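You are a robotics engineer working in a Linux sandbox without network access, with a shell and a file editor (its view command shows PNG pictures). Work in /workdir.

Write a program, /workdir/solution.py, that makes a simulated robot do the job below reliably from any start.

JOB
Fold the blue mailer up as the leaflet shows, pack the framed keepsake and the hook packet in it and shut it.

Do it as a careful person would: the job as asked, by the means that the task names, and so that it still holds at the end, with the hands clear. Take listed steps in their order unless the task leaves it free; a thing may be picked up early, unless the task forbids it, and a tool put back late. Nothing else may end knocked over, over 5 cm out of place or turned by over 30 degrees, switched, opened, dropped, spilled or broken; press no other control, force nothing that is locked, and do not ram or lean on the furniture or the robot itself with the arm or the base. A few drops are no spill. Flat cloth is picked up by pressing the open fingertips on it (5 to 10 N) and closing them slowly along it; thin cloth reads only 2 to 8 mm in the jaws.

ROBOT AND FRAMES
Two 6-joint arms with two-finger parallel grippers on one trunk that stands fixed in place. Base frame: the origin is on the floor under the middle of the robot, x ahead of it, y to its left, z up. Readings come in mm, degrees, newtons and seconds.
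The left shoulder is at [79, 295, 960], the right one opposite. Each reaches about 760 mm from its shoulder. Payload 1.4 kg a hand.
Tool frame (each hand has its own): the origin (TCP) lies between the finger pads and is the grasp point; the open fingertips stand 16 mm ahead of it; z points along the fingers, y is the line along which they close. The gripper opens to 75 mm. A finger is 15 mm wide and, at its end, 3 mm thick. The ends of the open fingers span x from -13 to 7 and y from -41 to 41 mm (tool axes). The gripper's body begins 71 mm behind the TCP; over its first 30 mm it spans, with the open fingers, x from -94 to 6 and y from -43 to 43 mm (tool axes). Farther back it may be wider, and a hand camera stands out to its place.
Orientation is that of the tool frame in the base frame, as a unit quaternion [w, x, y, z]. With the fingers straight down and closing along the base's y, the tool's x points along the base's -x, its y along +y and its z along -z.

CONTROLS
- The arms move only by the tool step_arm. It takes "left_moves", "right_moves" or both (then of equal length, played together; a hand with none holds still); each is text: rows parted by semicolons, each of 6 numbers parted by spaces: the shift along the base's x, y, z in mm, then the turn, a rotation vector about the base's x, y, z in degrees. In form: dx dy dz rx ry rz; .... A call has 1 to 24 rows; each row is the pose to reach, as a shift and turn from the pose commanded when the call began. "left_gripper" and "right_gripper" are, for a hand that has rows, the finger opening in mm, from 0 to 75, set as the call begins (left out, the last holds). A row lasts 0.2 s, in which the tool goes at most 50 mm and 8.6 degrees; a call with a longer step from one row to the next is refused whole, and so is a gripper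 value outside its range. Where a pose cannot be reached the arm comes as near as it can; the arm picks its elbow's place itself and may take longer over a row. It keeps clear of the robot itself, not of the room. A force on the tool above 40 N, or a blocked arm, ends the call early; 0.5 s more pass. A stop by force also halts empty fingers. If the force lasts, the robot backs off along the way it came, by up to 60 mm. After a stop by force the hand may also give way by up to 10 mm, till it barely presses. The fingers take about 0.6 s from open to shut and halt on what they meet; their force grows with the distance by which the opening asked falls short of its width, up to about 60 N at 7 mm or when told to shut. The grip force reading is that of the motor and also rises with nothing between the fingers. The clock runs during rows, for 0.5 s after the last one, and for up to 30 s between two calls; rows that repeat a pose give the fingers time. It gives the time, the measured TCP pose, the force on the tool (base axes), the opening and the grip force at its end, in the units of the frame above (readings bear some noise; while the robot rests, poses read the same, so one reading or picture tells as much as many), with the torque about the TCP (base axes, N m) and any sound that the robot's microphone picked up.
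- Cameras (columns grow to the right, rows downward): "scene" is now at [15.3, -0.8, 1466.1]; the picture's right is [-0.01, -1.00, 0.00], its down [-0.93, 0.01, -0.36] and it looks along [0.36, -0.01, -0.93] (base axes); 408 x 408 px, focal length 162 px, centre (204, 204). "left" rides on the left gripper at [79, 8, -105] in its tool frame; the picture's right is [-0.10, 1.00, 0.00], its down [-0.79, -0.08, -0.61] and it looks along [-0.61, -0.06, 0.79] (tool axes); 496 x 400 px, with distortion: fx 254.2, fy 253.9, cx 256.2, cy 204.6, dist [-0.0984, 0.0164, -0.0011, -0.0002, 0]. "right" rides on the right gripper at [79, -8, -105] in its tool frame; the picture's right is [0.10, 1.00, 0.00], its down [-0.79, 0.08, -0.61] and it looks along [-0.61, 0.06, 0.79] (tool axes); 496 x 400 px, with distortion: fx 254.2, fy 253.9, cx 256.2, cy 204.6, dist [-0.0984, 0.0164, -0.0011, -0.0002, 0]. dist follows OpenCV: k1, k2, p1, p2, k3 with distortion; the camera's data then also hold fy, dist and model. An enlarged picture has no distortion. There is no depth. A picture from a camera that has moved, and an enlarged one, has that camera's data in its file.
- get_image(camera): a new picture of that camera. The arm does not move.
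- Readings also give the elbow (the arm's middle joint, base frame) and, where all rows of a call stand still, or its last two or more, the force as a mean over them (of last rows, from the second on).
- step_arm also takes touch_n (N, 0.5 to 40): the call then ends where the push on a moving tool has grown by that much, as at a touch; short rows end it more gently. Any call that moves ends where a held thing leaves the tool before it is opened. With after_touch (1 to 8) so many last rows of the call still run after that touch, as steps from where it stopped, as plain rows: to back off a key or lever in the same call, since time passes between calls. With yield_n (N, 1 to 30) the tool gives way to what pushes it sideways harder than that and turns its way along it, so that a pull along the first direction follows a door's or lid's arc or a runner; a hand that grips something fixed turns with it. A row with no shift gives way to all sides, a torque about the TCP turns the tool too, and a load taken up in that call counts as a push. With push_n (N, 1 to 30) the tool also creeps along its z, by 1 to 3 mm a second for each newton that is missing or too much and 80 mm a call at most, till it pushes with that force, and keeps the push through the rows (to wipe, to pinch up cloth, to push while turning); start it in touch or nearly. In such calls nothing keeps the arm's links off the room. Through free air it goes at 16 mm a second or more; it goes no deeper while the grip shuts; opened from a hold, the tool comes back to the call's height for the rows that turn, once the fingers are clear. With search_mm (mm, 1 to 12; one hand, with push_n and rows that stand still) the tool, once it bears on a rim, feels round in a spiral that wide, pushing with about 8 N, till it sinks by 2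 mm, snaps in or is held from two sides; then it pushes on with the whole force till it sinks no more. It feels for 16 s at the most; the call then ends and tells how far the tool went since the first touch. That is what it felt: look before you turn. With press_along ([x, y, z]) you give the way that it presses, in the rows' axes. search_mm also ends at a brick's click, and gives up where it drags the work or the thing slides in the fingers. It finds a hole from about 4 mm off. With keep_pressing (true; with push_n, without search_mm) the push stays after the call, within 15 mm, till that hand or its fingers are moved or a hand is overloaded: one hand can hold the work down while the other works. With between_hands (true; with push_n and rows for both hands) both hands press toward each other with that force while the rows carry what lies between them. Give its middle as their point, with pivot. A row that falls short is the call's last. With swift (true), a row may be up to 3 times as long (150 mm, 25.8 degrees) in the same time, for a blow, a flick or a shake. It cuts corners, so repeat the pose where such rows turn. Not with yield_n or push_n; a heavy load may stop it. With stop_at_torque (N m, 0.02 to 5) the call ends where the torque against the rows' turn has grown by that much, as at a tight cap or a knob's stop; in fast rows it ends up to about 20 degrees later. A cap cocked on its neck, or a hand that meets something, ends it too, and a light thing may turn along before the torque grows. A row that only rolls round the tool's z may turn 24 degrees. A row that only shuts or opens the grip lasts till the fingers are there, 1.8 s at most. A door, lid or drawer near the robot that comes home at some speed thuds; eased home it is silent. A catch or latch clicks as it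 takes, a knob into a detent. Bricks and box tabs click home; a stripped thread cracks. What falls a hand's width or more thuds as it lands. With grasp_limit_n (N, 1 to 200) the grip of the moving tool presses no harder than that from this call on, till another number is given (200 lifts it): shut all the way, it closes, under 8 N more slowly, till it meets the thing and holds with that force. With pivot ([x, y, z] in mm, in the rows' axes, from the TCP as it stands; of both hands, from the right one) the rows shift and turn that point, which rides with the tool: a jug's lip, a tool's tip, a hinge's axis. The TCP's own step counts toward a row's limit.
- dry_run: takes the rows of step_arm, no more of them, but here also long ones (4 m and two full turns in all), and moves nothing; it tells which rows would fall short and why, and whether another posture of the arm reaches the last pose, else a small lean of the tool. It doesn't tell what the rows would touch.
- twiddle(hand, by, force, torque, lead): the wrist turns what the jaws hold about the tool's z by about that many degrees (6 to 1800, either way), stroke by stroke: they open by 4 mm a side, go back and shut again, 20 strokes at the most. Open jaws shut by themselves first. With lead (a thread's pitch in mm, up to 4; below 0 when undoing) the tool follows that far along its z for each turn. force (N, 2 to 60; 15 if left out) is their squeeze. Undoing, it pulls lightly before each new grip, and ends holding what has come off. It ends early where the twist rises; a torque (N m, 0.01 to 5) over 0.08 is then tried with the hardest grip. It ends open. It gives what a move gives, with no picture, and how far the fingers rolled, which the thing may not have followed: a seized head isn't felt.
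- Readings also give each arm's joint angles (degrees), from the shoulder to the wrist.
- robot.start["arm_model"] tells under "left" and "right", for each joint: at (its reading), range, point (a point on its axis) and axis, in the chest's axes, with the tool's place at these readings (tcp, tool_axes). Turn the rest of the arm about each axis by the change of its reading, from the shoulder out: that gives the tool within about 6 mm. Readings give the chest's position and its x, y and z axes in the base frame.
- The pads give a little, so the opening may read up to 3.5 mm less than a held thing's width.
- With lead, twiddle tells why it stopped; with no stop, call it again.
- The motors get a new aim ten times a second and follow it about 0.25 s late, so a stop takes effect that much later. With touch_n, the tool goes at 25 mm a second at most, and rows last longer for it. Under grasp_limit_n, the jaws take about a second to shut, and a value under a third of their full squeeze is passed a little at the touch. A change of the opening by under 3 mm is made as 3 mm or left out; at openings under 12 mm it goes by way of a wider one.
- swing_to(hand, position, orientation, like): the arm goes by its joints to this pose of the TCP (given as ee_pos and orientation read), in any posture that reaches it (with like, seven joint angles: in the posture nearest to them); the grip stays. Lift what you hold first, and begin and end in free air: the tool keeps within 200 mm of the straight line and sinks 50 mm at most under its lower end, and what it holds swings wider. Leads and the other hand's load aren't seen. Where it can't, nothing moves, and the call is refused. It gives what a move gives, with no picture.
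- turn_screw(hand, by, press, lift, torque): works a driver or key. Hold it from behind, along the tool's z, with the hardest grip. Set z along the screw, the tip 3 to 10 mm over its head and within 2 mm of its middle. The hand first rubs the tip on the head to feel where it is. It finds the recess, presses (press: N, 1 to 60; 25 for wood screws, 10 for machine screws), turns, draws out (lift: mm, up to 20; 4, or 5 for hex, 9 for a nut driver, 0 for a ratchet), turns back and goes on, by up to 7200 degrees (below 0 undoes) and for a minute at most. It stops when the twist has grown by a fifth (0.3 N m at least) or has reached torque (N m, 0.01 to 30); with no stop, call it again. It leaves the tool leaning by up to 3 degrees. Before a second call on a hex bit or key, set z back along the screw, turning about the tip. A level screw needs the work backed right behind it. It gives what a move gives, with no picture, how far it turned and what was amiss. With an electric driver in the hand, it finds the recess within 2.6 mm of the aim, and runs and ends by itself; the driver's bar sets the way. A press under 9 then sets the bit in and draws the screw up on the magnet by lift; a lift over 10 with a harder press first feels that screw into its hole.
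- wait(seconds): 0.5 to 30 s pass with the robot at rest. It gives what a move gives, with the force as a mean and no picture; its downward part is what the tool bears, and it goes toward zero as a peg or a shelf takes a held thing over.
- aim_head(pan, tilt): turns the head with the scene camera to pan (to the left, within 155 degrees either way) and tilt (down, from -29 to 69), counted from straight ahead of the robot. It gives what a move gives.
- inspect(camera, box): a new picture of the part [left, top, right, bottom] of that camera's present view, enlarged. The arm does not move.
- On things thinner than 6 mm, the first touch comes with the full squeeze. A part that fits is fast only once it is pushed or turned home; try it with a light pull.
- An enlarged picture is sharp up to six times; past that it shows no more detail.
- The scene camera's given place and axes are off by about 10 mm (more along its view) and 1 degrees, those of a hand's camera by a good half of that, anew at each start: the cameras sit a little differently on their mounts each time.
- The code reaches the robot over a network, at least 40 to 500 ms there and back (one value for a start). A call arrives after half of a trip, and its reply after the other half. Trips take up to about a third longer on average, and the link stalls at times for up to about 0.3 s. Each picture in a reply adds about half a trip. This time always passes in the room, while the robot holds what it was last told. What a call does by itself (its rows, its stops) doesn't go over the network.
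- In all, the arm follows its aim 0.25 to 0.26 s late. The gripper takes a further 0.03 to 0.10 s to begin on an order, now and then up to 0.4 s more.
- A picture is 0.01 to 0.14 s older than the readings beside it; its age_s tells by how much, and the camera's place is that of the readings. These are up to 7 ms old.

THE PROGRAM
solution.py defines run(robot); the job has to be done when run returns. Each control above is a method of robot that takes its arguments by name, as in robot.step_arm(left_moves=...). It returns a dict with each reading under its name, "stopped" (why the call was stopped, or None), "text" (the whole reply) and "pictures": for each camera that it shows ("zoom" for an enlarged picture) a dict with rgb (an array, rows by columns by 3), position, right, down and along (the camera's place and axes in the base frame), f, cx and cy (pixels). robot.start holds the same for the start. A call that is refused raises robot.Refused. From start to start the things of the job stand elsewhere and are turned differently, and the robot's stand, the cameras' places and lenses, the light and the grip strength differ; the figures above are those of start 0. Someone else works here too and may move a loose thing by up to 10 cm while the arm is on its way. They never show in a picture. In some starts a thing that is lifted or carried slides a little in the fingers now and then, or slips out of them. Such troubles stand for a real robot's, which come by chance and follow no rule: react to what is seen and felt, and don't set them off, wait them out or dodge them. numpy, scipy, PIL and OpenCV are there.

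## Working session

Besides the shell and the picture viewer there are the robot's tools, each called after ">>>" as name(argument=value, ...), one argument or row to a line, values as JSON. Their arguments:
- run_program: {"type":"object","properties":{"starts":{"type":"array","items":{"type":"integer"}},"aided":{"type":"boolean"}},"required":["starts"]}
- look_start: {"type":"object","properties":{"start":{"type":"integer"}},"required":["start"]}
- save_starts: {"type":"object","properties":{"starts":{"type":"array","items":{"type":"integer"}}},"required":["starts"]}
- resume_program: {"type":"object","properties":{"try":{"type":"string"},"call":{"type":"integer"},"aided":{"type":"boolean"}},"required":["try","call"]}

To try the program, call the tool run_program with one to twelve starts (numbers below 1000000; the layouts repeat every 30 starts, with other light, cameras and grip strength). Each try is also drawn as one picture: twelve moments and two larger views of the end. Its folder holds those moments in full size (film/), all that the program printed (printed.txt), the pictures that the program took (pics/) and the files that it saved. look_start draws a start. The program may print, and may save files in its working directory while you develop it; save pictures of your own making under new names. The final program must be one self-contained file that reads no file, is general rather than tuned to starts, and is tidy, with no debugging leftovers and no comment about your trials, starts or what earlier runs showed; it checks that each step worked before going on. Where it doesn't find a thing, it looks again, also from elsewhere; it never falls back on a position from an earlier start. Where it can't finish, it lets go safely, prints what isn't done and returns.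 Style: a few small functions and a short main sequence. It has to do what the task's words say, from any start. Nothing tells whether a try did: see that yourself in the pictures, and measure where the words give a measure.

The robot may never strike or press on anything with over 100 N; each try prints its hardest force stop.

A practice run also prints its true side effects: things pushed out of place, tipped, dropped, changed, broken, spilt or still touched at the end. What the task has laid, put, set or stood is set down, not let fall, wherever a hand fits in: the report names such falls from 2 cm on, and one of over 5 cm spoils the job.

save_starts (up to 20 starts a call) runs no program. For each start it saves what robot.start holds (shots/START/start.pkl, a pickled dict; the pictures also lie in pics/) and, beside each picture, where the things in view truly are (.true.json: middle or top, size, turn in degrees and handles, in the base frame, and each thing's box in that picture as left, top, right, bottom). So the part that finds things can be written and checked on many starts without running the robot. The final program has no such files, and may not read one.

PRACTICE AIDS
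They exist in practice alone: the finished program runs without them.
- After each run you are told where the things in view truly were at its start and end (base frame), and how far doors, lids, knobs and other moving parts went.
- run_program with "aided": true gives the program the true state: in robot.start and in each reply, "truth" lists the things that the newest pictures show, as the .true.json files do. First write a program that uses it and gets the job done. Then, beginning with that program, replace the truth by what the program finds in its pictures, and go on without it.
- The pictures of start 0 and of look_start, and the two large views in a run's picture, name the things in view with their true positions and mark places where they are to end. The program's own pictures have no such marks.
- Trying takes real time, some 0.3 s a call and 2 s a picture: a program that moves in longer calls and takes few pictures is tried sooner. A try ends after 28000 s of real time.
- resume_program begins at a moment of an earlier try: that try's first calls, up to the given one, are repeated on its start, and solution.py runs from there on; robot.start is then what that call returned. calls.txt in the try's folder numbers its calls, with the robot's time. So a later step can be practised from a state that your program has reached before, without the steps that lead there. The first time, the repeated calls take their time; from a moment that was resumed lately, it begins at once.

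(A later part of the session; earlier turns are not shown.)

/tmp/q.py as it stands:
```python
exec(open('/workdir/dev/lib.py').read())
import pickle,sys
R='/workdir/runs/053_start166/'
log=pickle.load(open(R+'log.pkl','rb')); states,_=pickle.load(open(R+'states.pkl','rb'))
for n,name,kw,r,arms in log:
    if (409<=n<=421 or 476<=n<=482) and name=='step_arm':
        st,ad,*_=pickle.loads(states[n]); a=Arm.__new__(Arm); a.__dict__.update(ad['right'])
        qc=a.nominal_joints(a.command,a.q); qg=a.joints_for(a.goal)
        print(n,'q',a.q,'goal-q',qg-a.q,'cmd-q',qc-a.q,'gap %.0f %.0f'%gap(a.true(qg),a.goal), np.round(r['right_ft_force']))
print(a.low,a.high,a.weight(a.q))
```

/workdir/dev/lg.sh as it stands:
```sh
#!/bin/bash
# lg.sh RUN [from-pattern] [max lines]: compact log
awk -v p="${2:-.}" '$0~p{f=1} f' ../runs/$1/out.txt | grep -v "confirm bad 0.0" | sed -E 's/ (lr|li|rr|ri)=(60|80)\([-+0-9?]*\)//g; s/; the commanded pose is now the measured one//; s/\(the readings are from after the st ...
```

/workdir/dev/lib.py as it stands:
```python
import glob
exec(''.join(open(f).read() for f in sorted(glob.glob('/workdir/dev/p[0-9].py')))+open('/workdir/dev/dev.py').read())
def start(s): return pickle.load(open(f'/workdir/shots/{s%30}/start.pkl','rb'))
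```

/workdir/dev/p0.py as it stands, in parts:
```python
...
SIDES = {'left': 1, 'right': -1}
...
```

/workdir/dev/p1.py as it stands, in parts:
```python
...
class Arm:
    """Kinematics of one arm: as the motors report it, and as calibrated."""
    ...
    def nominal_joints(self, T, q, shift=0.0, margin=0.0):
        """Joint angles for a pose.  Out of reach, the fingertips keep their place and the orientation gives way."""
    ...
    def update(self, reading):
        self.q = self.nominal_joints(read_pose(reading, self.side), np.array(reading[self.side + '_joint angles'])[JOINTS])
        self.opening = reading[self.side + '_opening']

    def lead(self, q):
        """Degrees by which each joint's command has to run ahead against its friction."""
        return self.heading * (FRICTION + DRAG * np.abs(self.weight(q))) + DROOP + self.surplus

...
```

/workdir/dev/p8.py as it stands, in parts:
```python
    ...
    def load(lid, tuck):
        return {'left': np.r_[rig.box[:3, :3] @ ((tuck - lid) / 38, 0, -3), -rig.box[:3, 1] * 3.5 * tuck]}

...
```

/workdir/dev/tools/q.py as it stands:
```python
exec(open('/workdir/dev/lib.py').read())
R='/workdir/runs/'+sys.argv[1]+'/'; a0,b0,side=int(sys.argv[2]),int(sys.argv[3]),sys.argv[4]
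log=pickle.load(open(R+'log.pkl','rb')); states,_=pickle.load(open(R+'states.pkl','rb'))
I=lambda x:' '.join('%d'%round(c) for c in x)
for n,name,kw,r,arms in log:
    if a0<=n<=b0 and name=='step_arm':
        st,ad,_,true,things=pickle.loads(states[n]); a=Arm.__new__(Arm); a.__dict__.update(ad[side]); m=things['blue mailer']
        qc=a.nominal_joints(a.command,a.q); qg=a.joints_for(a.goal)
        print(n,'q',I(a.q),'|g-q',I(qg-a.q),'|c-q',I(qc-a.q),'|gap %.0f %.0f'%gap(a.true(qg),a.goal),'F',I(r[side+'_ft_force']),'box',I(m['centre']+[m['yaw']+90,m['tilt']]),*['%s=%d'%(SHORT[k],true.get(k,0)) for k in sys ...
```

>>> resume_program(
  try="054_start204",
  call=140,
  aided=true,
)

```text
start 204: the program ran to its end; ended at 351 s after 36 calls; force stops 0; side effects: none; picture: runs/057_start204/film.png
truly, at the start (base frame, mm): blue mailer middle [342.0, 151.0, 741.0], turned -90.0 degrees; framed keepsake middle [283.0, -235.0, 754.0], turned 120.0 degrees; blue mailer inside top [346.0, 151.0, 743.0], turned -90.0 degrees; hook packet middle [377.0, -189.0, 754.0], turned 111.0 degrees; blue mailer right inner wall middle [343.0, -50.0, 741.0], turned to 0.0 degrees (shut 90.0, open 0.0); blue mailer front wall middle [250.0, 151.0, 741.0], turned to 0.0 degrees (shut 90.0, open 0.0); goods board middle [323.0, -215.0, 743.0], turned 116.0 degrees; blue mailer right wall top middle [343.0, -17.0, 741.0], turned to 0.0 degrees (shut 90.0, open 0.0); blue mailer right outer wall middle [343.0, 17.0, 741.0], turned to 0.0 degrees (shut 90.0, open 0.0); blue mailer right front ear middle [252.0, 23.0, 741.0], turned to -0.0 degrees (shut 90.0, open 0.0); blue mailer back wall middle [434.0, 152.0, 741.0], turned to -0.0 degrees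 (shut 90.0, open 0.0); blue mailer left front ear middle [250.0, 278.0, 741.0], turned to -0.0 degrees (shut 90.0, open 0.0); blue mailer left outer wall middle [340.0, 285.0, 741.0], turned to 0.0 degrees (shut 90.0, open 0.0); blue mailer right back ear middle [433.0, 25.0, 741.0], turned to 0.0 degrees (shut 90.0, open 0.0); blue mailer left wall top middle [340.0, 319.0, 741.0], turned to 0.0 degrees (shut 90.0, open 0.0); blue mailer left back ear middle [431.0, 279.0, 741.0], turned to 0.0 degrees (shut 90.0, open 0.0)
truly, at the end (base frame, mm): blue mailer middle [405.0, 183.0, 742.0], turned -94.0 degrees; framed keepsake middle [283.0, -235.0, 754.0], turned 120.0 degrees; blue mailer inside top [409.0, 183.0, 743.0], turned -94.0 degrees; hook packet middle [377.0, -189.0, 754.0], turned 111.0 degrees; blue mailer left inner wall middle [420.0, 384.0, 742.0], turned to -0.0 degrees (shut 90.0, open 0.0); blue mailer left front ear middle [324.0, 317.0, 742.0], turned to 0.0 degrees (shut 90.0, open 0.0); blue mailer left wall top middle [417.0, 351.0, 742.0], turned to 0.1 degrees (shut 90.0, open 0.0); blue mailer left outer wall middle [415.0, 317.0, 742.0], turned to 0.0 degrees (shut 90.0, open 0.0); goods board middle [323.0, -215.0, 743.0], turned 116.0 degrees; blue mailer left back ear middle [505.0, 304.0, 742.0], turned to 0.0 degrees (shut 90.0, open 0.0); blue mailer front wall middle [314.0, 190.0, 742.0], turned to 0.0 degrees (shut 90.0, open 0.0); blue mailer left lid wing middle [597.0, 284.0, 742.0], turned to 0.0 degrees (shut 90.0, open 0.0); blue mailer back wall middle [497.0, 177.0, 742.0], turned to -0.0 degrees (shut 90.0, open 0.0)
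truly, parts that move: blue mailer right inner wall turns from 90 (shut) to 0 (open) degrees: 0 at the start, 0 to 0 on the way, -0 at the end; blue mailer front wall turns from 90 (shut) to 0 (open) degrees: 0 at the start, 0 to 0 on the way, 0 at the end; blue mailer right wall top turns from 90 (shut) to 0 (open) degrees: 0 at the start, 0 to 0.1 on the way, 0.1 at the end; blue mailer right outer wall turns from 90 (shut) to 0 (open) degrees: 0 at the start, 0 to 0 on the way, 0 at the end; blue mailer right front ear turns from 90 (shut) to 0 (open) degrees: -0 at the start, -0 to -0 on the way, 0 at the end; blue mailer back wall turns from 90 (shut) to 0 (open) degrees: -0 at the start, -0 to -0 on the way, -0 at the end; blue mailer left front ear turns from 90 (shut) to 0 (open) degrees: -0 at the start, -0 to -0 on the way, 0 at the end; blue mailer left outer wall turns from 90 (shut) to 0 (open) degrees: 0 at the start, 0 to 0 on the way, 0 at the end
```

```bash
cd /workdir/dev && ./lg.sh 057_start204 . 34 200
```

```text
142 o74.7 in [-54.6 21.1] out [-128.2 8.5] F [-0. 0. 4.] My 0.09 front 0.0 box [398. 183. -3.]
144 o74.7 in [-53.8 21.6] out [-127.4 8.8] F [4. 0. -1.] My 0.03 front 0.0 box [398. 183. -3.]
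146 o74.5 in [-61.2 8.7] out [-134.9 -2.2] F [-2. 2. 5.] My 0.13 front 0.0 box [398. 183. -3.]
147 o74.7 in [-37.1 17.7] out [-110.3 2.8] F [-4. -1. 2.] My 0.07 front 0.0 box [404. 184. -4.]
148 o74.5 in [-37.5 1.7] out [-111.9 -0.9] F [-1. -1. 19.] My 0.77 front -0.0 box [404. 184. -4.]
149 o43.6 in [-58. -2.1] out [-101.6 -1.] F [0. -1. 20.] My -0.31 front 0.0 box [404. 184. -4.]
150 o43.2 in [-50.7 2.] out [-92.8 11.9] F [-4. -0. 7.] My -0.09 front 0.0 box [404. 184. -4.]
151 o54.0 in [-49.8 2.5] out [-102.5 14.4] F [3. -1. 5.] My -0.06 front 0.0 box [404. 184. -4.]
152 o63.7 in [-49.7 2.8] out [-111.8 16.8] F [3. 1. 4.] My -0.08 front 0.0 box [404. 184. -4.]
153 o73.4 in [-49.1 2.4] out [-120.8 17.9] F [1. -1. 6.] My -0.18 front 0.0 box [404. 184. -4.]
154 o73.8 in [-36.9 14.9] out [-109.6 27.9] F [1. 0. -4.] My -0.03 front 0.0 box [405. 184. -4.]
155 o73.8 in [-38.2 121.6] out [-112. 122.3] F [0. -0. -4.] My -0.08 front 0.0 box [405. 184. -4.]
#157 look bad 0.007 at [396 189 -3] moved [-11.8 1.8 -1.2] err [-0.4 0.5 -0.2] | F=0(+0)
#157 look bad 0.007 at [396 189 -3] moved [-11.9 1.7 -1.1] err [-0.5 0.3 -0.1] | F=0(+0)
159 o73.8 in [-55.4 20.3] out [-128.2 7.8] F [0. 0. 3.] My 0.09 front 0.0 box [405. 184. -4.]
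161 o73.8 in [-53.7 21.5] out [-126.3 8.5] F [2. -2. -2.] My 0.06 front 0.0 box [405. 184. -4.]
162 o73.8 in [-57.6 19.6] out [-130.4 7.4] F [2. 0. -2.] My 0.02 front 0.0 box [405. 184. -4.]
164 o73.8 in [-63.4 8.9] out [-136.3 -2.4] F [0. -1. 6.] My 0.13 front 0.0 box [405. 184. -4.]
165 o73.8 in [-31.8 17.2] out [-104.1 2.6] F [-3. -1. 2.] My 0.12 front -0.0 box [406. 183. -4.]
166 o73.6 in [-31.5 2.3] out [-105. -0.8] F [-2. -1. 20.] My 0.76 front -0.0 box [406. 183. -4.]
167 o45.7 in [-50.8 -2.1] out [-96.5 -1.] F [0. -2. 20.] My -0.33 front 0.0 box [406. 183. -4.]
168 o13.0 in [-47.4 0.1] out [-60.1 2.7] F [1. -0. 20.] My -0.1 front 0.0 box [404. 184. -4.]
169 o13.0 in [-45. 3.6] out [-55.8 10.9] F [-8. -1. 6.] My 0.05 front 0.0 box [404. 184. -4.]
170 o32.6 in [-44. 4.3] out [-71.3 22.2] F [5. 0. 3.] My 0.06 front 0.0 box [404. 184. -4.]
171 o53.3 in [-44.9 4.6] out [-89.4 33.8] F [4. 1. 3.] My 0.04 front 0.0 box [405. 184. -4.]
172 o73.8 in [-44.9 4.2] out [-106.6 44.7] F [4. 0. 4.] My -0.01 front 0.0 box [405. 184. -4.]
173 o74.2 in [-27.8 14.7] out [-92.1 51.8] F [1. -0. -3.] My -0.06 front 0.0 box [405. 183. -4.]
174 o74.2 in [-30.6 121.9] out [-104.8 122.2] F [1. 0. -4.] My -0.06 front 0.0 box [405. 183. -4.]
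#176 look bad 0.008 at [397 189 -3] moved [-17.8 -0.2 -0.1] err [0.4 1.1 -0.2] | F=0(+0)
#176 look bad 0.008 at [397 189 -3] moved [-17.8 -0.2 -0.1] err [0.4 1.2 -0.2] | F=0(+0)
real 70 s
```

```bash
cd /workdir/dev && cat > tools/fric.py <<'EOF'
exec(open('/workdir/dev/lib.py').read())
np.set_printoptions(precision=2)
allr=[]
for d in sorted(sum([glob.glob('/workdir/runs/'+g) for g in sys.argv[1:]],[])):
    log=pickle.load(open(d+'/log.pkl','rb')); states,_=pickle.load(open(d+'/states.pkl','rb'))
    line=d.split('start')[1]
    for side in SIDES:
        H=[];M=[]
        for n,name,kw,r,arms in log[:150]:
            if name=='get_image' and kw['camera']==side:
                st,ad,*_=pickle.loads(states[n]); a=Arm.__new__(Arm); a.__dict__.update(ad[side])
                H.append(a.heading); M.append(a.nominal_joints(a.command,a.q)-a.q-a.lead(a.q))
        H=np.array(H);M=np.array(M); x=np.median(H*M,axis=0); allr.append(np.r_[x,np.median(np.abs(H*M-x),axis=0)])
        line+=' | '+' '.join('%+.2f'%c for c in x)
    print(line)
allr=np.array(allr); print('mean',allr[:,:6].mean(0),'sd',allr[:,:6].std(0),'within mad',allr[:,6:].mean(0))
EOF
python3 tools/fric.py '054*' '053_start16*'; python3 tools/q.py 057_start204 142 148 left | cut -c1-100
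```

```text
160 | -0.34 -0.16 -0.06 -0.28 -0.12 +0.00 | -0.27 +0.02 +0.02 -0.30 +0.18 +0.04
161 | -0.00 +0.05 +0.12 +0.19 +0.01 -0.26 | -0.22 +0.00 +0.12 +0.08 +0.23 -0.27
166 | -0.23 +0.02 +0.07 -0.08 +0.15 +0.05 | -0.29 -0.05 +0.21 -0.01 +0.21 -0.02
169 | -0.27 -0.19 -0.24 +0.09 -0.07 -0.17 | -0.22 +0.16 +0.25 +0.07 +0.05 -0.18
180 | -0.03 -0.05 -0.19 -0.22 -0.08 -0.03 | -0.17 +0.02 -0.06 -0.04 +0.10 -0.17
181 | -0.26 +0.01 +0.06 -0.05 -0.07 +0.05 | -0.13 -0.04 +0.08 +0.01 +0.01 -0.12
182 | -0.07 -0.01 +0.07 -0.02 +0.08 -0.07 | -0.26 +0.00 +0.01 +0.03 +0.04 -0.12
183 | -0.26 -0.02 -0.05 -0.14 +0.07 -0.09 | -0.25 -0.04 +0.05 -0.17 +0.14 -0.24
185 | -0.09 +0.02 +0.03 -0.17 +0.16 -0.02 | -0.13 -0.16 -0.10 -0.17 +0.06 -0.11
188 | -0.14 +0.19 +0.05 -0.13 -0.06 -0.09 | -0.37 +0.03 -0.08 -0.27 +0.12 -0.05
192 | -0.27 +0.03 -0.06 -0.22 -0.07 +0.04 | -0.29 -0.03 +0.02 +0.03 +0.02 -0.02
195 | -0.03 +0.13 -0.04 -0.12 +0.14 -0.10 | -0.18 -0.10 -0.24 -0.03 -0.05 -0.10
196 | -0.21 -0.06 +0.05 -0.17 +0.10 -0.03 | -0.13 -0.07 -0.15 -0.09 +0.22 -0.04
201 | -0.27 -0.03 +0.00 -0.06 +0.18 -0.10 | -0.32 +0.01 -0.17 +0.07 +0.20 -0.22
203 | -0.10 -0.07 -0.06 -0.01 +0.01 -0.19 | -0.26 -0.06 +0.07 -0.08 -0.17 -0.14
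204 | -0.16 -0.12 -0.36 -0.15 -0.03 -0.05 | -0.31 -0.06 -0.05 +0.04 -0.02 -0.11
mean [-0.2  -0.02 -0.02 -0.07  0.05 -0.09] sd [0.09 0.08 0.13 0.12 0.11 0.09] within mad [0.15 0.19 0.3  0.28 0.17 0.14]
142 q 11 7 152 7 68 -84 |g-q 0 0 1 -1 0 0 |c-q 0 0 1 -1 0 -1 |gap 0 0 F 0 0 4 box 398 183 742 -3 0
144 q 11 7 152 7 68 -84 |g-q 0 0 1 -1 0 0 |c-q 0 -1 2 -2 -1 1 |gap 0 0 F 4 0 -1 box 398 183 742 -3 0
146 q 11 10 153 4 68 -84 |g-q 0 -1 0 -1 0 0 |c-q 0 0 1 -1 0 1 |gap 0 0 F -2 2 5 box 398 183 742 -3 0
147 q 10 12 148 4 68 -85 |g-q 0 0 2 0 0 1 |c-q 0 0 0 -2 0 -1 |gap 0 0 F -4 -1 2 box 404 184 742 -4 0
148 q 9 20 139 16 68 -85 |g-q 0 -1 2 -2 0 0 |c-q 0 3 3 0 3 -1 |gap 0 0 F -1 -1 19 box 404 184 742 -4
```

```bash
cd /workdir/dev; ls; wc -l p?.py; cat mk.sh fin.sh; cat p6.py
```

```text
bak
base.py
c.sh
cal.py
cal2.py
cal3.py
dev.py
e1.py
e10.py
e11.py
e12.py
e13.py
e14.py
e15.py
e16.py
e17.py
e18.py
e19.py
e2.py
e20.py
e21.py
e22.py
e23.py
e24.py
e25.py
e3.py
e30.py
e31.py
e4.py
e40.py
e41.py
e42.py
e43.py
e44.py
e45.py
e5.py
e6.py
e7.py
e8.py
e9.py
fin.sh
fr.py
geo.py
kin.py
last.sh
lg.sh
lib.py
mk.sh
model.py
mont.py
p0.py
p1.py
p2.py
p3.py
p4.py
p5.py
p6.py
p7.py
p8.py
p9.py
plan.py
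search.py
sub.py
sum.sh
tools
  102 p0.py
  262 p1.py
   69 p2.py
  214 p3.py
  200 p4.py
  107 p5.py
  133 p6.py
  117 p7.py
  316 p8.py
  119 p9.py
 1639 total
#!/bin/bash
cd /workdir/dev; cat p[0-9].py dev.py "$@" > ../solution.py; python3 -m py_compile ../solution.py
#!/bin/bash
cd /workdir/dev; cat p[0-9].py > ../solution.py; python3 -m py_compile ../solution.py; wc -l ../solution.py


# ---------------------------------------------------------------- front and back walls

def by_front(rig, out, up, tilt, pitch=25, finger=0.0, side='left'):
    """A hand closing along u and tilted toward the lid, with a point between its fingertips so far from the front crease."""
    s = SIDES[side]
    return tool(rig, (-61.5 - out, 45 * s, CARD / 2 + up), rot(y=tilt) @ hand(-90 * s, 0, pitch), CORNER + (0, finger, 0))


def prise_front(rig):
    """Shove one finger against the flat front wall's edge and lever it up, while the other presses on the floor."""
    def by_edge(out, height=0.0, tilt=-10):
        return by_front(rig, 60 + out, height - CARD / 2, tilt, finger=-37)

    def at(tilt, opening, height=0.0):
        return by_front(rig, -10, CARD / 2 + height, tilt, finger=opening / 2)

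    def pressing(force, opening=0.0, ahead=0.0):
        return {'left': np.r_[rig.box[:3, :3] @ (ahead, 0, -force), rig.box[:3, 1] * force * opening / 2]}

    arm = rig.arms['left']
    come(rig, 'left')
    rig.move(left=[by_edge(7, 110), by_edge(7, 8)], grip={'left': 74}, pace=40, grasp_limit_n=200)
    rig.settle('left', within=2)
    confirm(rig)
    rig.move(left=by_edge(7), push=pressing(3, -74), pace=4)
    rig.move(left=by_edge(-6), push=pressing(3, -74, 2), pace=4, hold=1)
    rig.box = rig.box @ pose(p=(apply(inv(rig.box) @ arm.true(), CORNER - (0, 37, 0))[0] + 121.5, 0, 0))
    rig.move(left=by_edge(0, tilt=-4), push=pressing(21, ahead=2), rows=4)
    rig.move(left=at(-1, 71), grip={'left': 0}, push=pressing(23, 71, 1), grasp_limit_n=11, rows=8, ease=False)
    for tilt in (10, 30, 48):
        if arm.opening < 45:
            break
        rig.move(left=at(tilt, arm.opening), push=pressing(23, arm.opening), hold=12 * (tilt == 48))
    for opening in np.linspace(max(arm.opening, 0), 74, 4):
        rig.move(left=at(tilt, opening), grip={'left': opening}, push=pressing(6, opening), grasp_limit_n=200, rows=2)
    rig.move(left=at(tilt, 74, 12))
    rig.move(left=[by_front(rig, 62, 50, 0, finger=-35), by_front(rig, 62, 120, 0, finger=-35)])


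def raise_front(rig):
    """Push the front wall up by its edge with one finger, and on over so far that it stays standing."""
    def behind(angle, out, up=-22.0):
        return by_front(rig, 60 * cosd(angle) + out, max(60 * sind(angle) + up, 3), 0, 42, -35)

    def resisting(angle, reach):
        return rig.box[:3, :3] @ (sind(angle), 0, cosd(angle)) * (1.4 * angle + 36) / reach

    def on_face(angle, opening=40):
        T = by_front(rig, 44 * cosd(angle) + 2 * sind(angle), 44 * sind(angle) - 2 * cosd(angle), 0, 42, -opening / 2)
        return T, opening, resisting(angle, 44)

    rest = rig.angles['front']
    come(rig, 'left')
    rig.move(left=[behind(rest, 8, 90), behind(rest, 8, 25)], grip={'left': 70}, pace=40, grasp_limit_n=200)
    hold_down(rig, 'right', (30, -62), hand(35, 0, 20), 25, 30)
    rig.move(left=[behind(rest, 8), behind(rest, -2)], pace=10)
    for angle in (45, 65):
        if angle > rest:
            rig.move(left=behind(angle, -3), push={'left': resisting(angle, 60)}, pace=6)
    stages = [on_face(88, 70), on_face(100, 55)] + [on_face(angle) for angle in (115, 130, 142, 150, 151, 152)]
    rig.force_through('left', stages, most=4, pace=6)
    rig.call('wait', seconds=7)
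    rig.move(left=[on_face(angle)[0] for angle in (130, 105, 78)] + [raised(on_face(78)[0], 70)])
    stand_back(rig, 'right')
    rig.move(left=aside(rig, 'left'), pace=40)


def grab_front(rig, side='left', pitch=15):
    """Pinch the standing front wall.  Returns the hand's pose in the mailer's frame."""
    angle = rig.angles['front']
    grasp = by_front(rig, 38 * cosd(angle), 38 * sind(angle), angle - 90, pitch, side=side)
    come(rig, side)
    rig.move(grip={side: 36}, pace=40, grasp_limit_n=200, **{side: [raised(grasp, 90), raised(grasp, 32)]})
    rig.settle(side, within=2)
    confirm(rig)
    rig.move(pace=12, **{side: grasp})
    pinch(rig, side)
    return inv(rig.box) @ grasp


def let_go_front(rig, side='left'):
    rig.move(grip={side: 30}, hold=2)
    rig.move(pace=30, **{side: [raised(rig.arms[side].goal, 90), aside(rig, side)]})


def carry(rig, target):
    """Slide the mailer to a pose by its standing front wall."""
    rig.move(left=target @ grab_front(rig), pace=12, hold=1)
    let_go_front(rig)


def rolled(rig, edge, angle):
    """The mailer's pose when it is tipped sideways about the line v = edge."""
    return rig.box @ about(np.array([0, edge, 0.0]), (-np.sign(edge), 0, 0), angle)


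def raise_back(rig):
    """Lift the blank's right side, pinch the back wall's right ear and fold the wall over by it."""
    def on_ear(box, back, ear, out=0, slant=24):
        along, across = np.array([-sind(slant), cosd(slant), 0]), np.array([-cosd(slant), -sind(slant), 0])
        grasp = pose(np.array([across, np.cross(along, across), along]).T, (101.5, -132, 0) - out * along)
        return panel_frames(box, {'back': back, 'right back ear': ear})['right back ear'] @ grasp

    def tipped(angle, turn=0):
        return rig.box @ pose(rot(z=turn)) @ about(np.array([-61.5, 0, 0]), (0, -1, 0), angle)

    rest = rig.angles['back']
    turn, ear = np.interp(rest, (0, 50), (-9, 0)), np.interp(rest, (0, 50), (18, 0))
    grasp, lifted = grab_front(rig, pitch=25), tipped(0, turn) @ inv(rig.box) @ rolled(rig, 164, 13)
    come(rig, 'right')
    rig.move(left=lifted @ grasp, right=raised(on_ear(lifted, rest, ear, 90), 40), grip={'right': 66}, pace=30)
    rig.move(right=on_ear(lifted, rest, ear, 60))
    rig.settle('right', within=2)
    rig.move(right=on_ear(lifted, rest, ear), pace=12)
    try:
        pinch(rig, 'right')
    except Mishap:
        rig.move(right=on_ear(lifted, rest, ear, 90), grip={'right': 30})
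        rig.move(left=rig.box @ grasp)
        raise
    let_go_front(rig)
    park(rig, 'left')
    stages = ((22, -8, 10, 25), (22, -5, 25, 18), (20, -2, 50, 8), (20, 0, 75, 0), (16, 0, 100, -8), (12, 0, 127, -15), (10, 0, 153, -18))
    for tip, turn, back, ear in stages:
        if back > rest:
            load = (1.4 * back + 36) * np.r_[0, 0, -1 / 123, -rig.box[:3, 1]]
            rig.move(right=on_ear(tipped(tip, turn), back, ear), push={'right': load}, pace=12)
    rig.call('wait', seconds=9)
    rig.move(right=on_ear(tipped(5), 124, -17))
    rig.move(grip={'right': 60}, hold=1)
    rig.move(right=[on_ear(rig.box, 88, -4, out, 36) for out in (25, 85)] + [aside(rig, 'right')])
```

```bash
cd /workdir/dev; cat p0.py p1.py
```

```text
"""Fold the blue roll-end mailer, pack the keepsake and the hook packet, and shut the lid.

Lengths are in mm, angles in degrees, forces in N.  The mailer's own frame has its origin on the table under the middle
of the floor panel, u (x) toward the lid and v (y) to the left.
"""
import re

import cv2
import numpy as np
from scipy import ndimage, stats
from scipy.optimize import least_squares, minimize
from scipy.spatial.transform import Rotation

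TABLE = 740.0
SIDES = {'left': 1, 'right': -1}
DOWN = np.diag([-1.0, 1.0, -1.0])
TIP = np.array([-1.0, 0.0, 16.0])


class GiveUp(Exception):
    """The job cannot be finished."""


class Mishap(Exception):
    """A step went wrong and has to be begun again."""


# ---------------------------------------------------------------- geometry

def rot(x=0.0, y=0.0, z=0.0):
    return cv2.Rodrigues(np.radians(np.array([x, y, z], float)))[0]


def turn_of(R):
    return Rotation.from_matrix(R).as_rotvec(degrees=True)


def pose(R=np.eye(3), p=(0, 0, 0)):
    T = np.eye(4)
    T[:3, :3], T[:3, 3] = R, p
    return T


def apply(T, points):
    return np.asarray(points, float) @ T[:3, :3].T + T[:3, 3]


def inv(T):
    return pose(T[:3, :3].T, -T[:3, :3].T @ T[:3, 3])


def about(point, axis, angle):
    R = rot(*np.multiply(axis, angle))
    return pose(R, point - R @ point)


def flat_pose(x, y, yaw):
    return pose(rot(z=yaw), (x, y, TABLE))


def place_of(T):
    """x, y and yaw of a pose."""
    return np.r_[T[:2, 3], np.degrees(np.arctan2(T[1, 0], T[0, 0]))]


def nudge(x):
    """A small pose change from three shifts and three turns."""
    return pose(rot(*x[3:6]), x[:3])


def square(R):
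    U, _, V = np.linalg.svd(R)
    return U @ V


def unit(v):
    return np.asarray(v, float) / np.linalg.norm(v)


def sind(a):
    return np.sin(np.radians(a))


def cosd(a):
    return np.cos(np.radians(a))


def between(A, B, t):
    """The tool pose a share t of the way from A to B, with the fingertips on a straight line."""
    R = rot(*turn_of(B[:3, :3] @ A[:3, :3].T) * t) @ A[:3, :3]
    return pose(R, (1 - t) * apply(A, TIP) + t * apply(B, TIP) - R @ TIP)


def gap(A, B):
    """Distance of the fingertips and angle between two tool poses."""
    return np.linalg.norm(apply(A, TIP) - apply(B, TIP)), np.linalg.norm(turn_of(A[:3, :3] @ B[:3, :3].T))


def read_pose(reading, side):
    w, x, y, z = reading[side + '_orientation']
    return pose(Rotation.from_quat([x, y, z, w]).as_matrix(), reading[side + '_ee_pos'])


# ---------------------------------------------------------------- arms

JOINTS = [0, 1, 3, 4, 5, 6]
LINK_KG = np.array([0, 1.47, 0.98, 0.47, 0.4, 0.7])
SAG = np.array([0, 0.075, 0.05, 0.2, 0.15, 0])            # degrees per N m of weight
PLAY = np.array([0, 0, 0, 0.12, 0.08, 0.2])               # degrees, taken up by the weight
STIFFNESS = np.array([1.4, 1.4, 1.4, 0.19, 0.19, 0.19])   # N m per degree
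FRICTION = np.array([0.36, 0.2, 0.78, 0.7, 0.72, 0.65])   # degrees by which a moving joint trails
DRAG = np.array([0, 0.11, 0, 0, 0, 0])                    # and more of them per N m of weight
DROOP = np.array([0, -0.2, -0.1, 0, 0, 0])
SLOWNESS = np.array([0, 0, 0, 0.6, 0.6, 0.6])             # rows by which a joint lags behind the others
EASING = (1.25, 0.7, 0.35, 0.12, 0)                       # rows' worth of way that is left as a move slows down


class Arm:
    """Kinematics of one arm: as the motors report it, and as calibrated."""

    def __init__(self, start, side):
        model = start['arm_model'][side]
        chest = pose(square(np.array(start['chest axes']).T), start['chest position'])
        self.side = side
        self.zero = np.array(model['at'])[JOINTS]
        self.low, self.high = np.array(model['range'])[JOINTS].T
        self.points = apply(chest, np.array(model['point'])[JOINTS])
        self.axes = np.array([chest[:3, :3] @ unit(model['axis'][j]) for j in JOINTS])
        self.tool = chest @ pose(square(np.array(model['tool_axes']).T), model['tcp'])
        self.offset, self.stand, self.mount = np.zeros(6), np.eye(4), np.eye(4)
        self.heading, self.surplus = np.zeros(6), np.zeros(6)
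        self.q, self.command, self.goal, self.push = self.zero, self.tool, self.tool, np.zeros(6)
        self.opening, self.command_known = start[side + '_opening'], True

    def chain(self, q):
        """Nominal tool pose, and a point on and the direction of each joint axis."""
        T, points, axes = np.eye(4), [], []
        for point, axis, angle in zip(self.points, self.axes, q - self.zero):
            points.append(apply(T, point))
            axes.append(T[:3, :3] @ axis)
            T = T @ about(point, axis, angle)
        return T @ self.tool, np.array(points), np.array(axes)

    def weight(self, q):
        """The torque of the arm's own weight on each joint."""
        T, p, axes = self.chain(q)
        centres = np.array([p[0], (p[1] + p[2]) / 2, (p[2] + p[3]) / 2, p[4], p[5], apply(T, (-40, 0, -85))])
        lever = np.array([LINK_KG[j:] @ (centres[j:] - p[j]) for j in range(6)])
        return (axes * np.cross(lever, (0, 0, -9.81e-3))).sum(1)

    def sag(self, q):
        torque = self.weight(q)
        return SAG * torque + PLAY * np.tanh(torque / [0.03, 0.03, 0.03, 0.03, 0.03, 0.002])

    def true(self, q=None):
        q = self.q if q is None else q
        return self.stand @ self.chain(q + self.offset + self.sag(q))[0]

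    def jacobian(self, q):
        """Nominal tool pose; fingertip shift (mm) and tool turn (degrees) per degree of each joint."""
        T, points, axes = self.chain(q)
        return T, np.vstack([np.radians(np.cross(axes, apply(T, TIP) - points)).T, axes.T])

    def nominal_joints(self, T, q, shift=0.0, margin=0.0):
        """Joint angles for a pose.  Out of reach, the fingertips keep their place and the orientation gives way."""
        low, high = self.low + margin, self.high - margin
        low[2] += 8 * margin   # a straight elbow may flip over
        weight = np.array([1, 1, 1, 0.15, 0.15, 0.15])
        q = np.clip(q, low, high)
        for _ in range(60):
            A, J = self.jacobian(q + shift)
            error = weight * np.r_[apply(T, TIP) - apply(A, TIP), turn_of(T[:3, :3] @ A[:3, :3].T)]
            J = weight[:, None] * J
            for _ in range(3):
                step = np.linalg.solve(J.T @ J + (2e-4 + 3e-3 * np.linalg.norm(error)) * np.eye(6), J.T @ error)
                stuck = ((q <= low) & (step < 0)) | ((q >= high) & (step > 0))
                if not stuck.any():
                    break
                J[:, stuck] = 0
            size = np.abs(step).max()
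            q = np.clip(q + step * min(1, 15 / (size + 1e-9)), low, high)
            if size < 0.01:
                break
        return q

    def joints_for(self, T, q=None):
        """Motor angles that put the true tool at T."""
        q = self.q if q is None else q
        for _ in range(2):
            q = self.nominal_joints(inv(self.stand) @ T, q, self.offset + self.sag(q), margin=3.0)
        return q

    def update(self, reading):
        self.q = self.nominal_joints(read_pose(reading, self.side), np.array(reading[self.side + '_joint angles'])[JOINTS])
        self.opening = reading[self.side + '_opening']

    def lead(self, q):
        """Degrees by which each joint's command has to run ahead against its friction."""
        return self.heading * (FRICTION + DRAG * np.abs(self.weight(q))) + DROOP + self.surplus

    def make_up(self):
        """Add to the lead, for a short way, what the free arm has fallen short of its goal."""
        miss = self.joints_for(self.goal) - self.q
        self.surplus = np.clip(self.surplus + 0.8 * miss * (miss * self.heading > 0), -1.2, 1.2)

    def lack(self):
        """The further force at the fingertips that would bring them to their goal."""
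        J = self.jacobian(self.q)[1][:3]
        softness = np.degrees(J / STIFFNESS @ J.T) / 1000
        return np.linalg.solve(softness + 0.3 * np.eye(3), apply(self.goal, TIP) - apply(self.true(), TIP))

    def commands(self, path, push):
        """Poses to command so that the soft, sticky joints follow the path, with a force and moment at the fingertips."""
        joints, out = [self.q], []
        for T in path:
            joints.append(self.joints_for(T, joints[-1]))
        last = self.q
        for q, ahead, force in zip(joints[1:], joints[2:] + joints[-1:], push):
            give = self.jacobian(q)[1].T @ np.r_[np.degrees(force[:3]), force[3:]] / 1000 * (1 / STIFFNESS + SAG)
            moving = np.abs(q - last) > 0.08
            self.surplus *= np.where(moving, (np.sign(q - last) == self.heading) * np.exp(-np.abs(q - last) / 6), 1)
            self.heading, last = np.where(moving, np.sign(q - last), self.heading), np.where(moving, q, last)
            q = q + give + self.lead(q) + SLOWNESS * (ahead - q)
            out.append(self.chain(np.clip(q, self.low + 0.3, self.high - 0.3))[0])
        return out

    def rows(self, poses):
        """The text that commands these poses."""
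        moves = [np.r_[T[:3, 3] - self.command[:3, 3], turn_of(T[:3, :3] @ self.command[:3, :3].T)] for T in poses]
        return '; '.join(' '.join('%.3f' % x for x in move) for move in moves)


class Rig:
    """The robot: both arms, the cameras and what is known of the mailer."""

    def __init__(self, robot):
        self.robot = robot
        self.reading = robot.start
        self.arms = {side: Arm(robot.start, side) for side in SIDES}
        for arm in self.arms.values():
            arm.update(robot.start)
            arm.command = arm.goal = read_pose(robot.start, arm.side)
        self.whole, self.head_fix = None, np.eye(4)   # the scene camera's full view and the correction of its pose
        self.edge, self.room = None, None             # the table's front edge and the map of free room on it
        self.box, self.angles = None, dict.fromkeys(PANELS, 0.0)
        self.clicks = 0
        self.taken_at = None                          # where the right hand picked up what it holds

    def call(self, name, **arguments):
        reply = getattr(self.robot, name)(**arguments)
        if 'left_ee_pos' in reply:
            self.reading = reply
            self.clicks += reply['text'].count('click')
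            for arm in self.arms.values():
                arm.update(reply)
        return reply

    def send(self, commands, carrying=False, **options):
        """Play commanded poses, split into rows of a length that is allowed."""
        rows = {side: [] for side in commands}
        last = {side: self.arms[side].command for side in commands}
        for step in zip(*commands.values()):
            step = dict(zip(commands, step))
            sizes = [max(np.linalg.norm(T[:3, 3] - last[s][:3, 3]) / 44, gap(T, last[s])[1] / 8) for s, T in step.items()]
            count = int(max(sizes)) + 1
            for side, T in step.items():
                rows[side] += [between(last[side], T, (i + 1) / count) for i in range(count)]
            last = step
        done, count = 0, len(rows[side])
        while done < count:
            for side, poses in rows.items():
                arm, poses = self.arms[side], poses[done:done + 24]
                options[side + '_moves'] = arm.rows(poses)
                arm.command = poses[-1]
            reply = self.call('step_arm', **options)
            if reply['stopped'] or 'out of reach' in reply['text']:
                row = re.search(r'row (\d+).*left the tool', reply['stopped'] or '')
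                go_on = bool(row) and not carrying
                self.recover(SIDES if reply['stopped'] else rows, rows, go_on)
                if not go_on:
                    return False
                rest = {side: poses[min(done + int(row[1]), count - 1):] for side, poses in rows.items()}
                return self.send(rest, **{key: value for key, value in options.items() if not key.endswith('_moves')})
            done += 24
        return True

    def recover(self, sides, moving, go_on):
        """After a stop, make the places where the hands rest their commanded poses, and renew any pressure."""
        pressing = {side: self.arms[side].command for side in sides if side not in moving and self.arms[side].push.any()}
        for side in sides:
            arm = self.arms[side]
            arm.command = read_pose(self.reading, side)
            if side in moving and not go_on:
                arm.goal, arm.push = arm.true(), np.zeros(6)
            try:
                self.call('swing_to', hand=side, position=self.reading[side + '_ee_pos'],
                          orientation=self.reading[side + '_orientation'], like=self.reading[side + '_joint angles'])
                arm.command_known = True
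            except self.robot.Refused:
                arm.command_known = False
        if pressing:
            self.send({side: [between(self.arms[side].command, T, t) for t in np.linspace(0.1, 1, 10)]
                       for side, T in pressing.items()}, carrying=True)

    def move(self, left=None, right=None, pace=20, grip=None, push=None, hold=0, rows=1, ease=True, **options):
        """Take one or both tools through true poses, by at most `pace` mm a row.

        grip and push map a side to its finger opening and to the force that it is to exert.
        """
        ways = {side: way if isinstance(way, list) else [way]
                for side, way in (('left', left), ('right', right)) if way is not None}
        for side, opening in (grip or {}).items():
            options[side + '_gripper'] = opening
            ways.setdefault(side, [self.arms[side].goal])
        legs = max(len(way) for way in ways.values())
        ways = {side: [self.arms[side].goal] + way + way[-1:] * (legs - len(way)) for side, way in ways.items()}
        counts = [int(max(max(d / pace, a / pace * 5) for d, a in (gap(w[i], w[i + 1]) for w in ways.values()))) + 1
                  for i in range(legs)]
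        counts[-1] += max(0, rows - sum(counts))
        shares = [np.arange(1, n + 1) / n for n in counts]
        if ease:
            shares[-1] = np.r_[shares[-1][:-2], [1 - rest / counts[-1] for rest in EASING if rest < counts[-1]]]
        commands = {}
        for side, way in ways.items():
            arm = self.arms[side]
            path = [between(way[i], way[i + 1], t) for i in range(legs) for t in shares[i]]
            force = np.r_[(push or {}).get(side, ()), np.zeros(6)][:6]
            commands[side] = arm.commands(path, np.linspace(np.r_[arm.push, 0, 0, 0][:6], force, len(path) + 1)[1:])
            commands[side] += commands[side][-1:] * hold
            arm.goal, arm.push = way[-1], force
        return self.send(commands, **options)

    def force_through(self, side, stages, most=6, **options):
        """Follow stages of (pose, opening, expected force), correcting the force by what the fingertips are off."""
        arm, extra = self.arms[side], np.zeros(3)
        for T, opening, force in stages:
            self.move(grip={side: opening}, push={side: force + extra}, **{side: T}, **options)
            if gap(arm.true(), T)[0] > 24:
                raise Mishap(f'the {side} hand was held up')
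            extra = np.clip(extra + 0.7 * arm.lack() * (1, 0.3, 1), -most, most)

    def settle(self, *sides, within=1.0):
        """Bring free hands right onto their goals."""
        self.call('wait', seconds=0.5)
        for _ in range(3):
            off = {side: arm.goal for side in sides for arm in [self.arms[side]] if gap(arm.true(), arm.goal)[0] > within}
            if not off:
                return
            for side in off:
                self.arms[side].make_up()
            self.move(hold=2, **off)

    def swing(self, **targets):
        """Go to joint angles in free air."""
        count = int(max(np.abs(q - self.arms[side].q).max() for side, q in targets.items()) / 7) + 1
        commands = {}
        for side, q in targets.items():
            arm = self.arms[side]
            arm.heading, arm.surplus = np.sign(q - arm.q), np.zeros(6)
            commands[side] = [arm.chain(arm.q + (q - arm.q) * (i + 1) / count + arm.lead(q))[0] for i in range(count)]
            arm.goal = arm.true(q)
        self.send(commands)
        self.recover([side for side in targets if not self.arms[side].command_known], targets, False)
```

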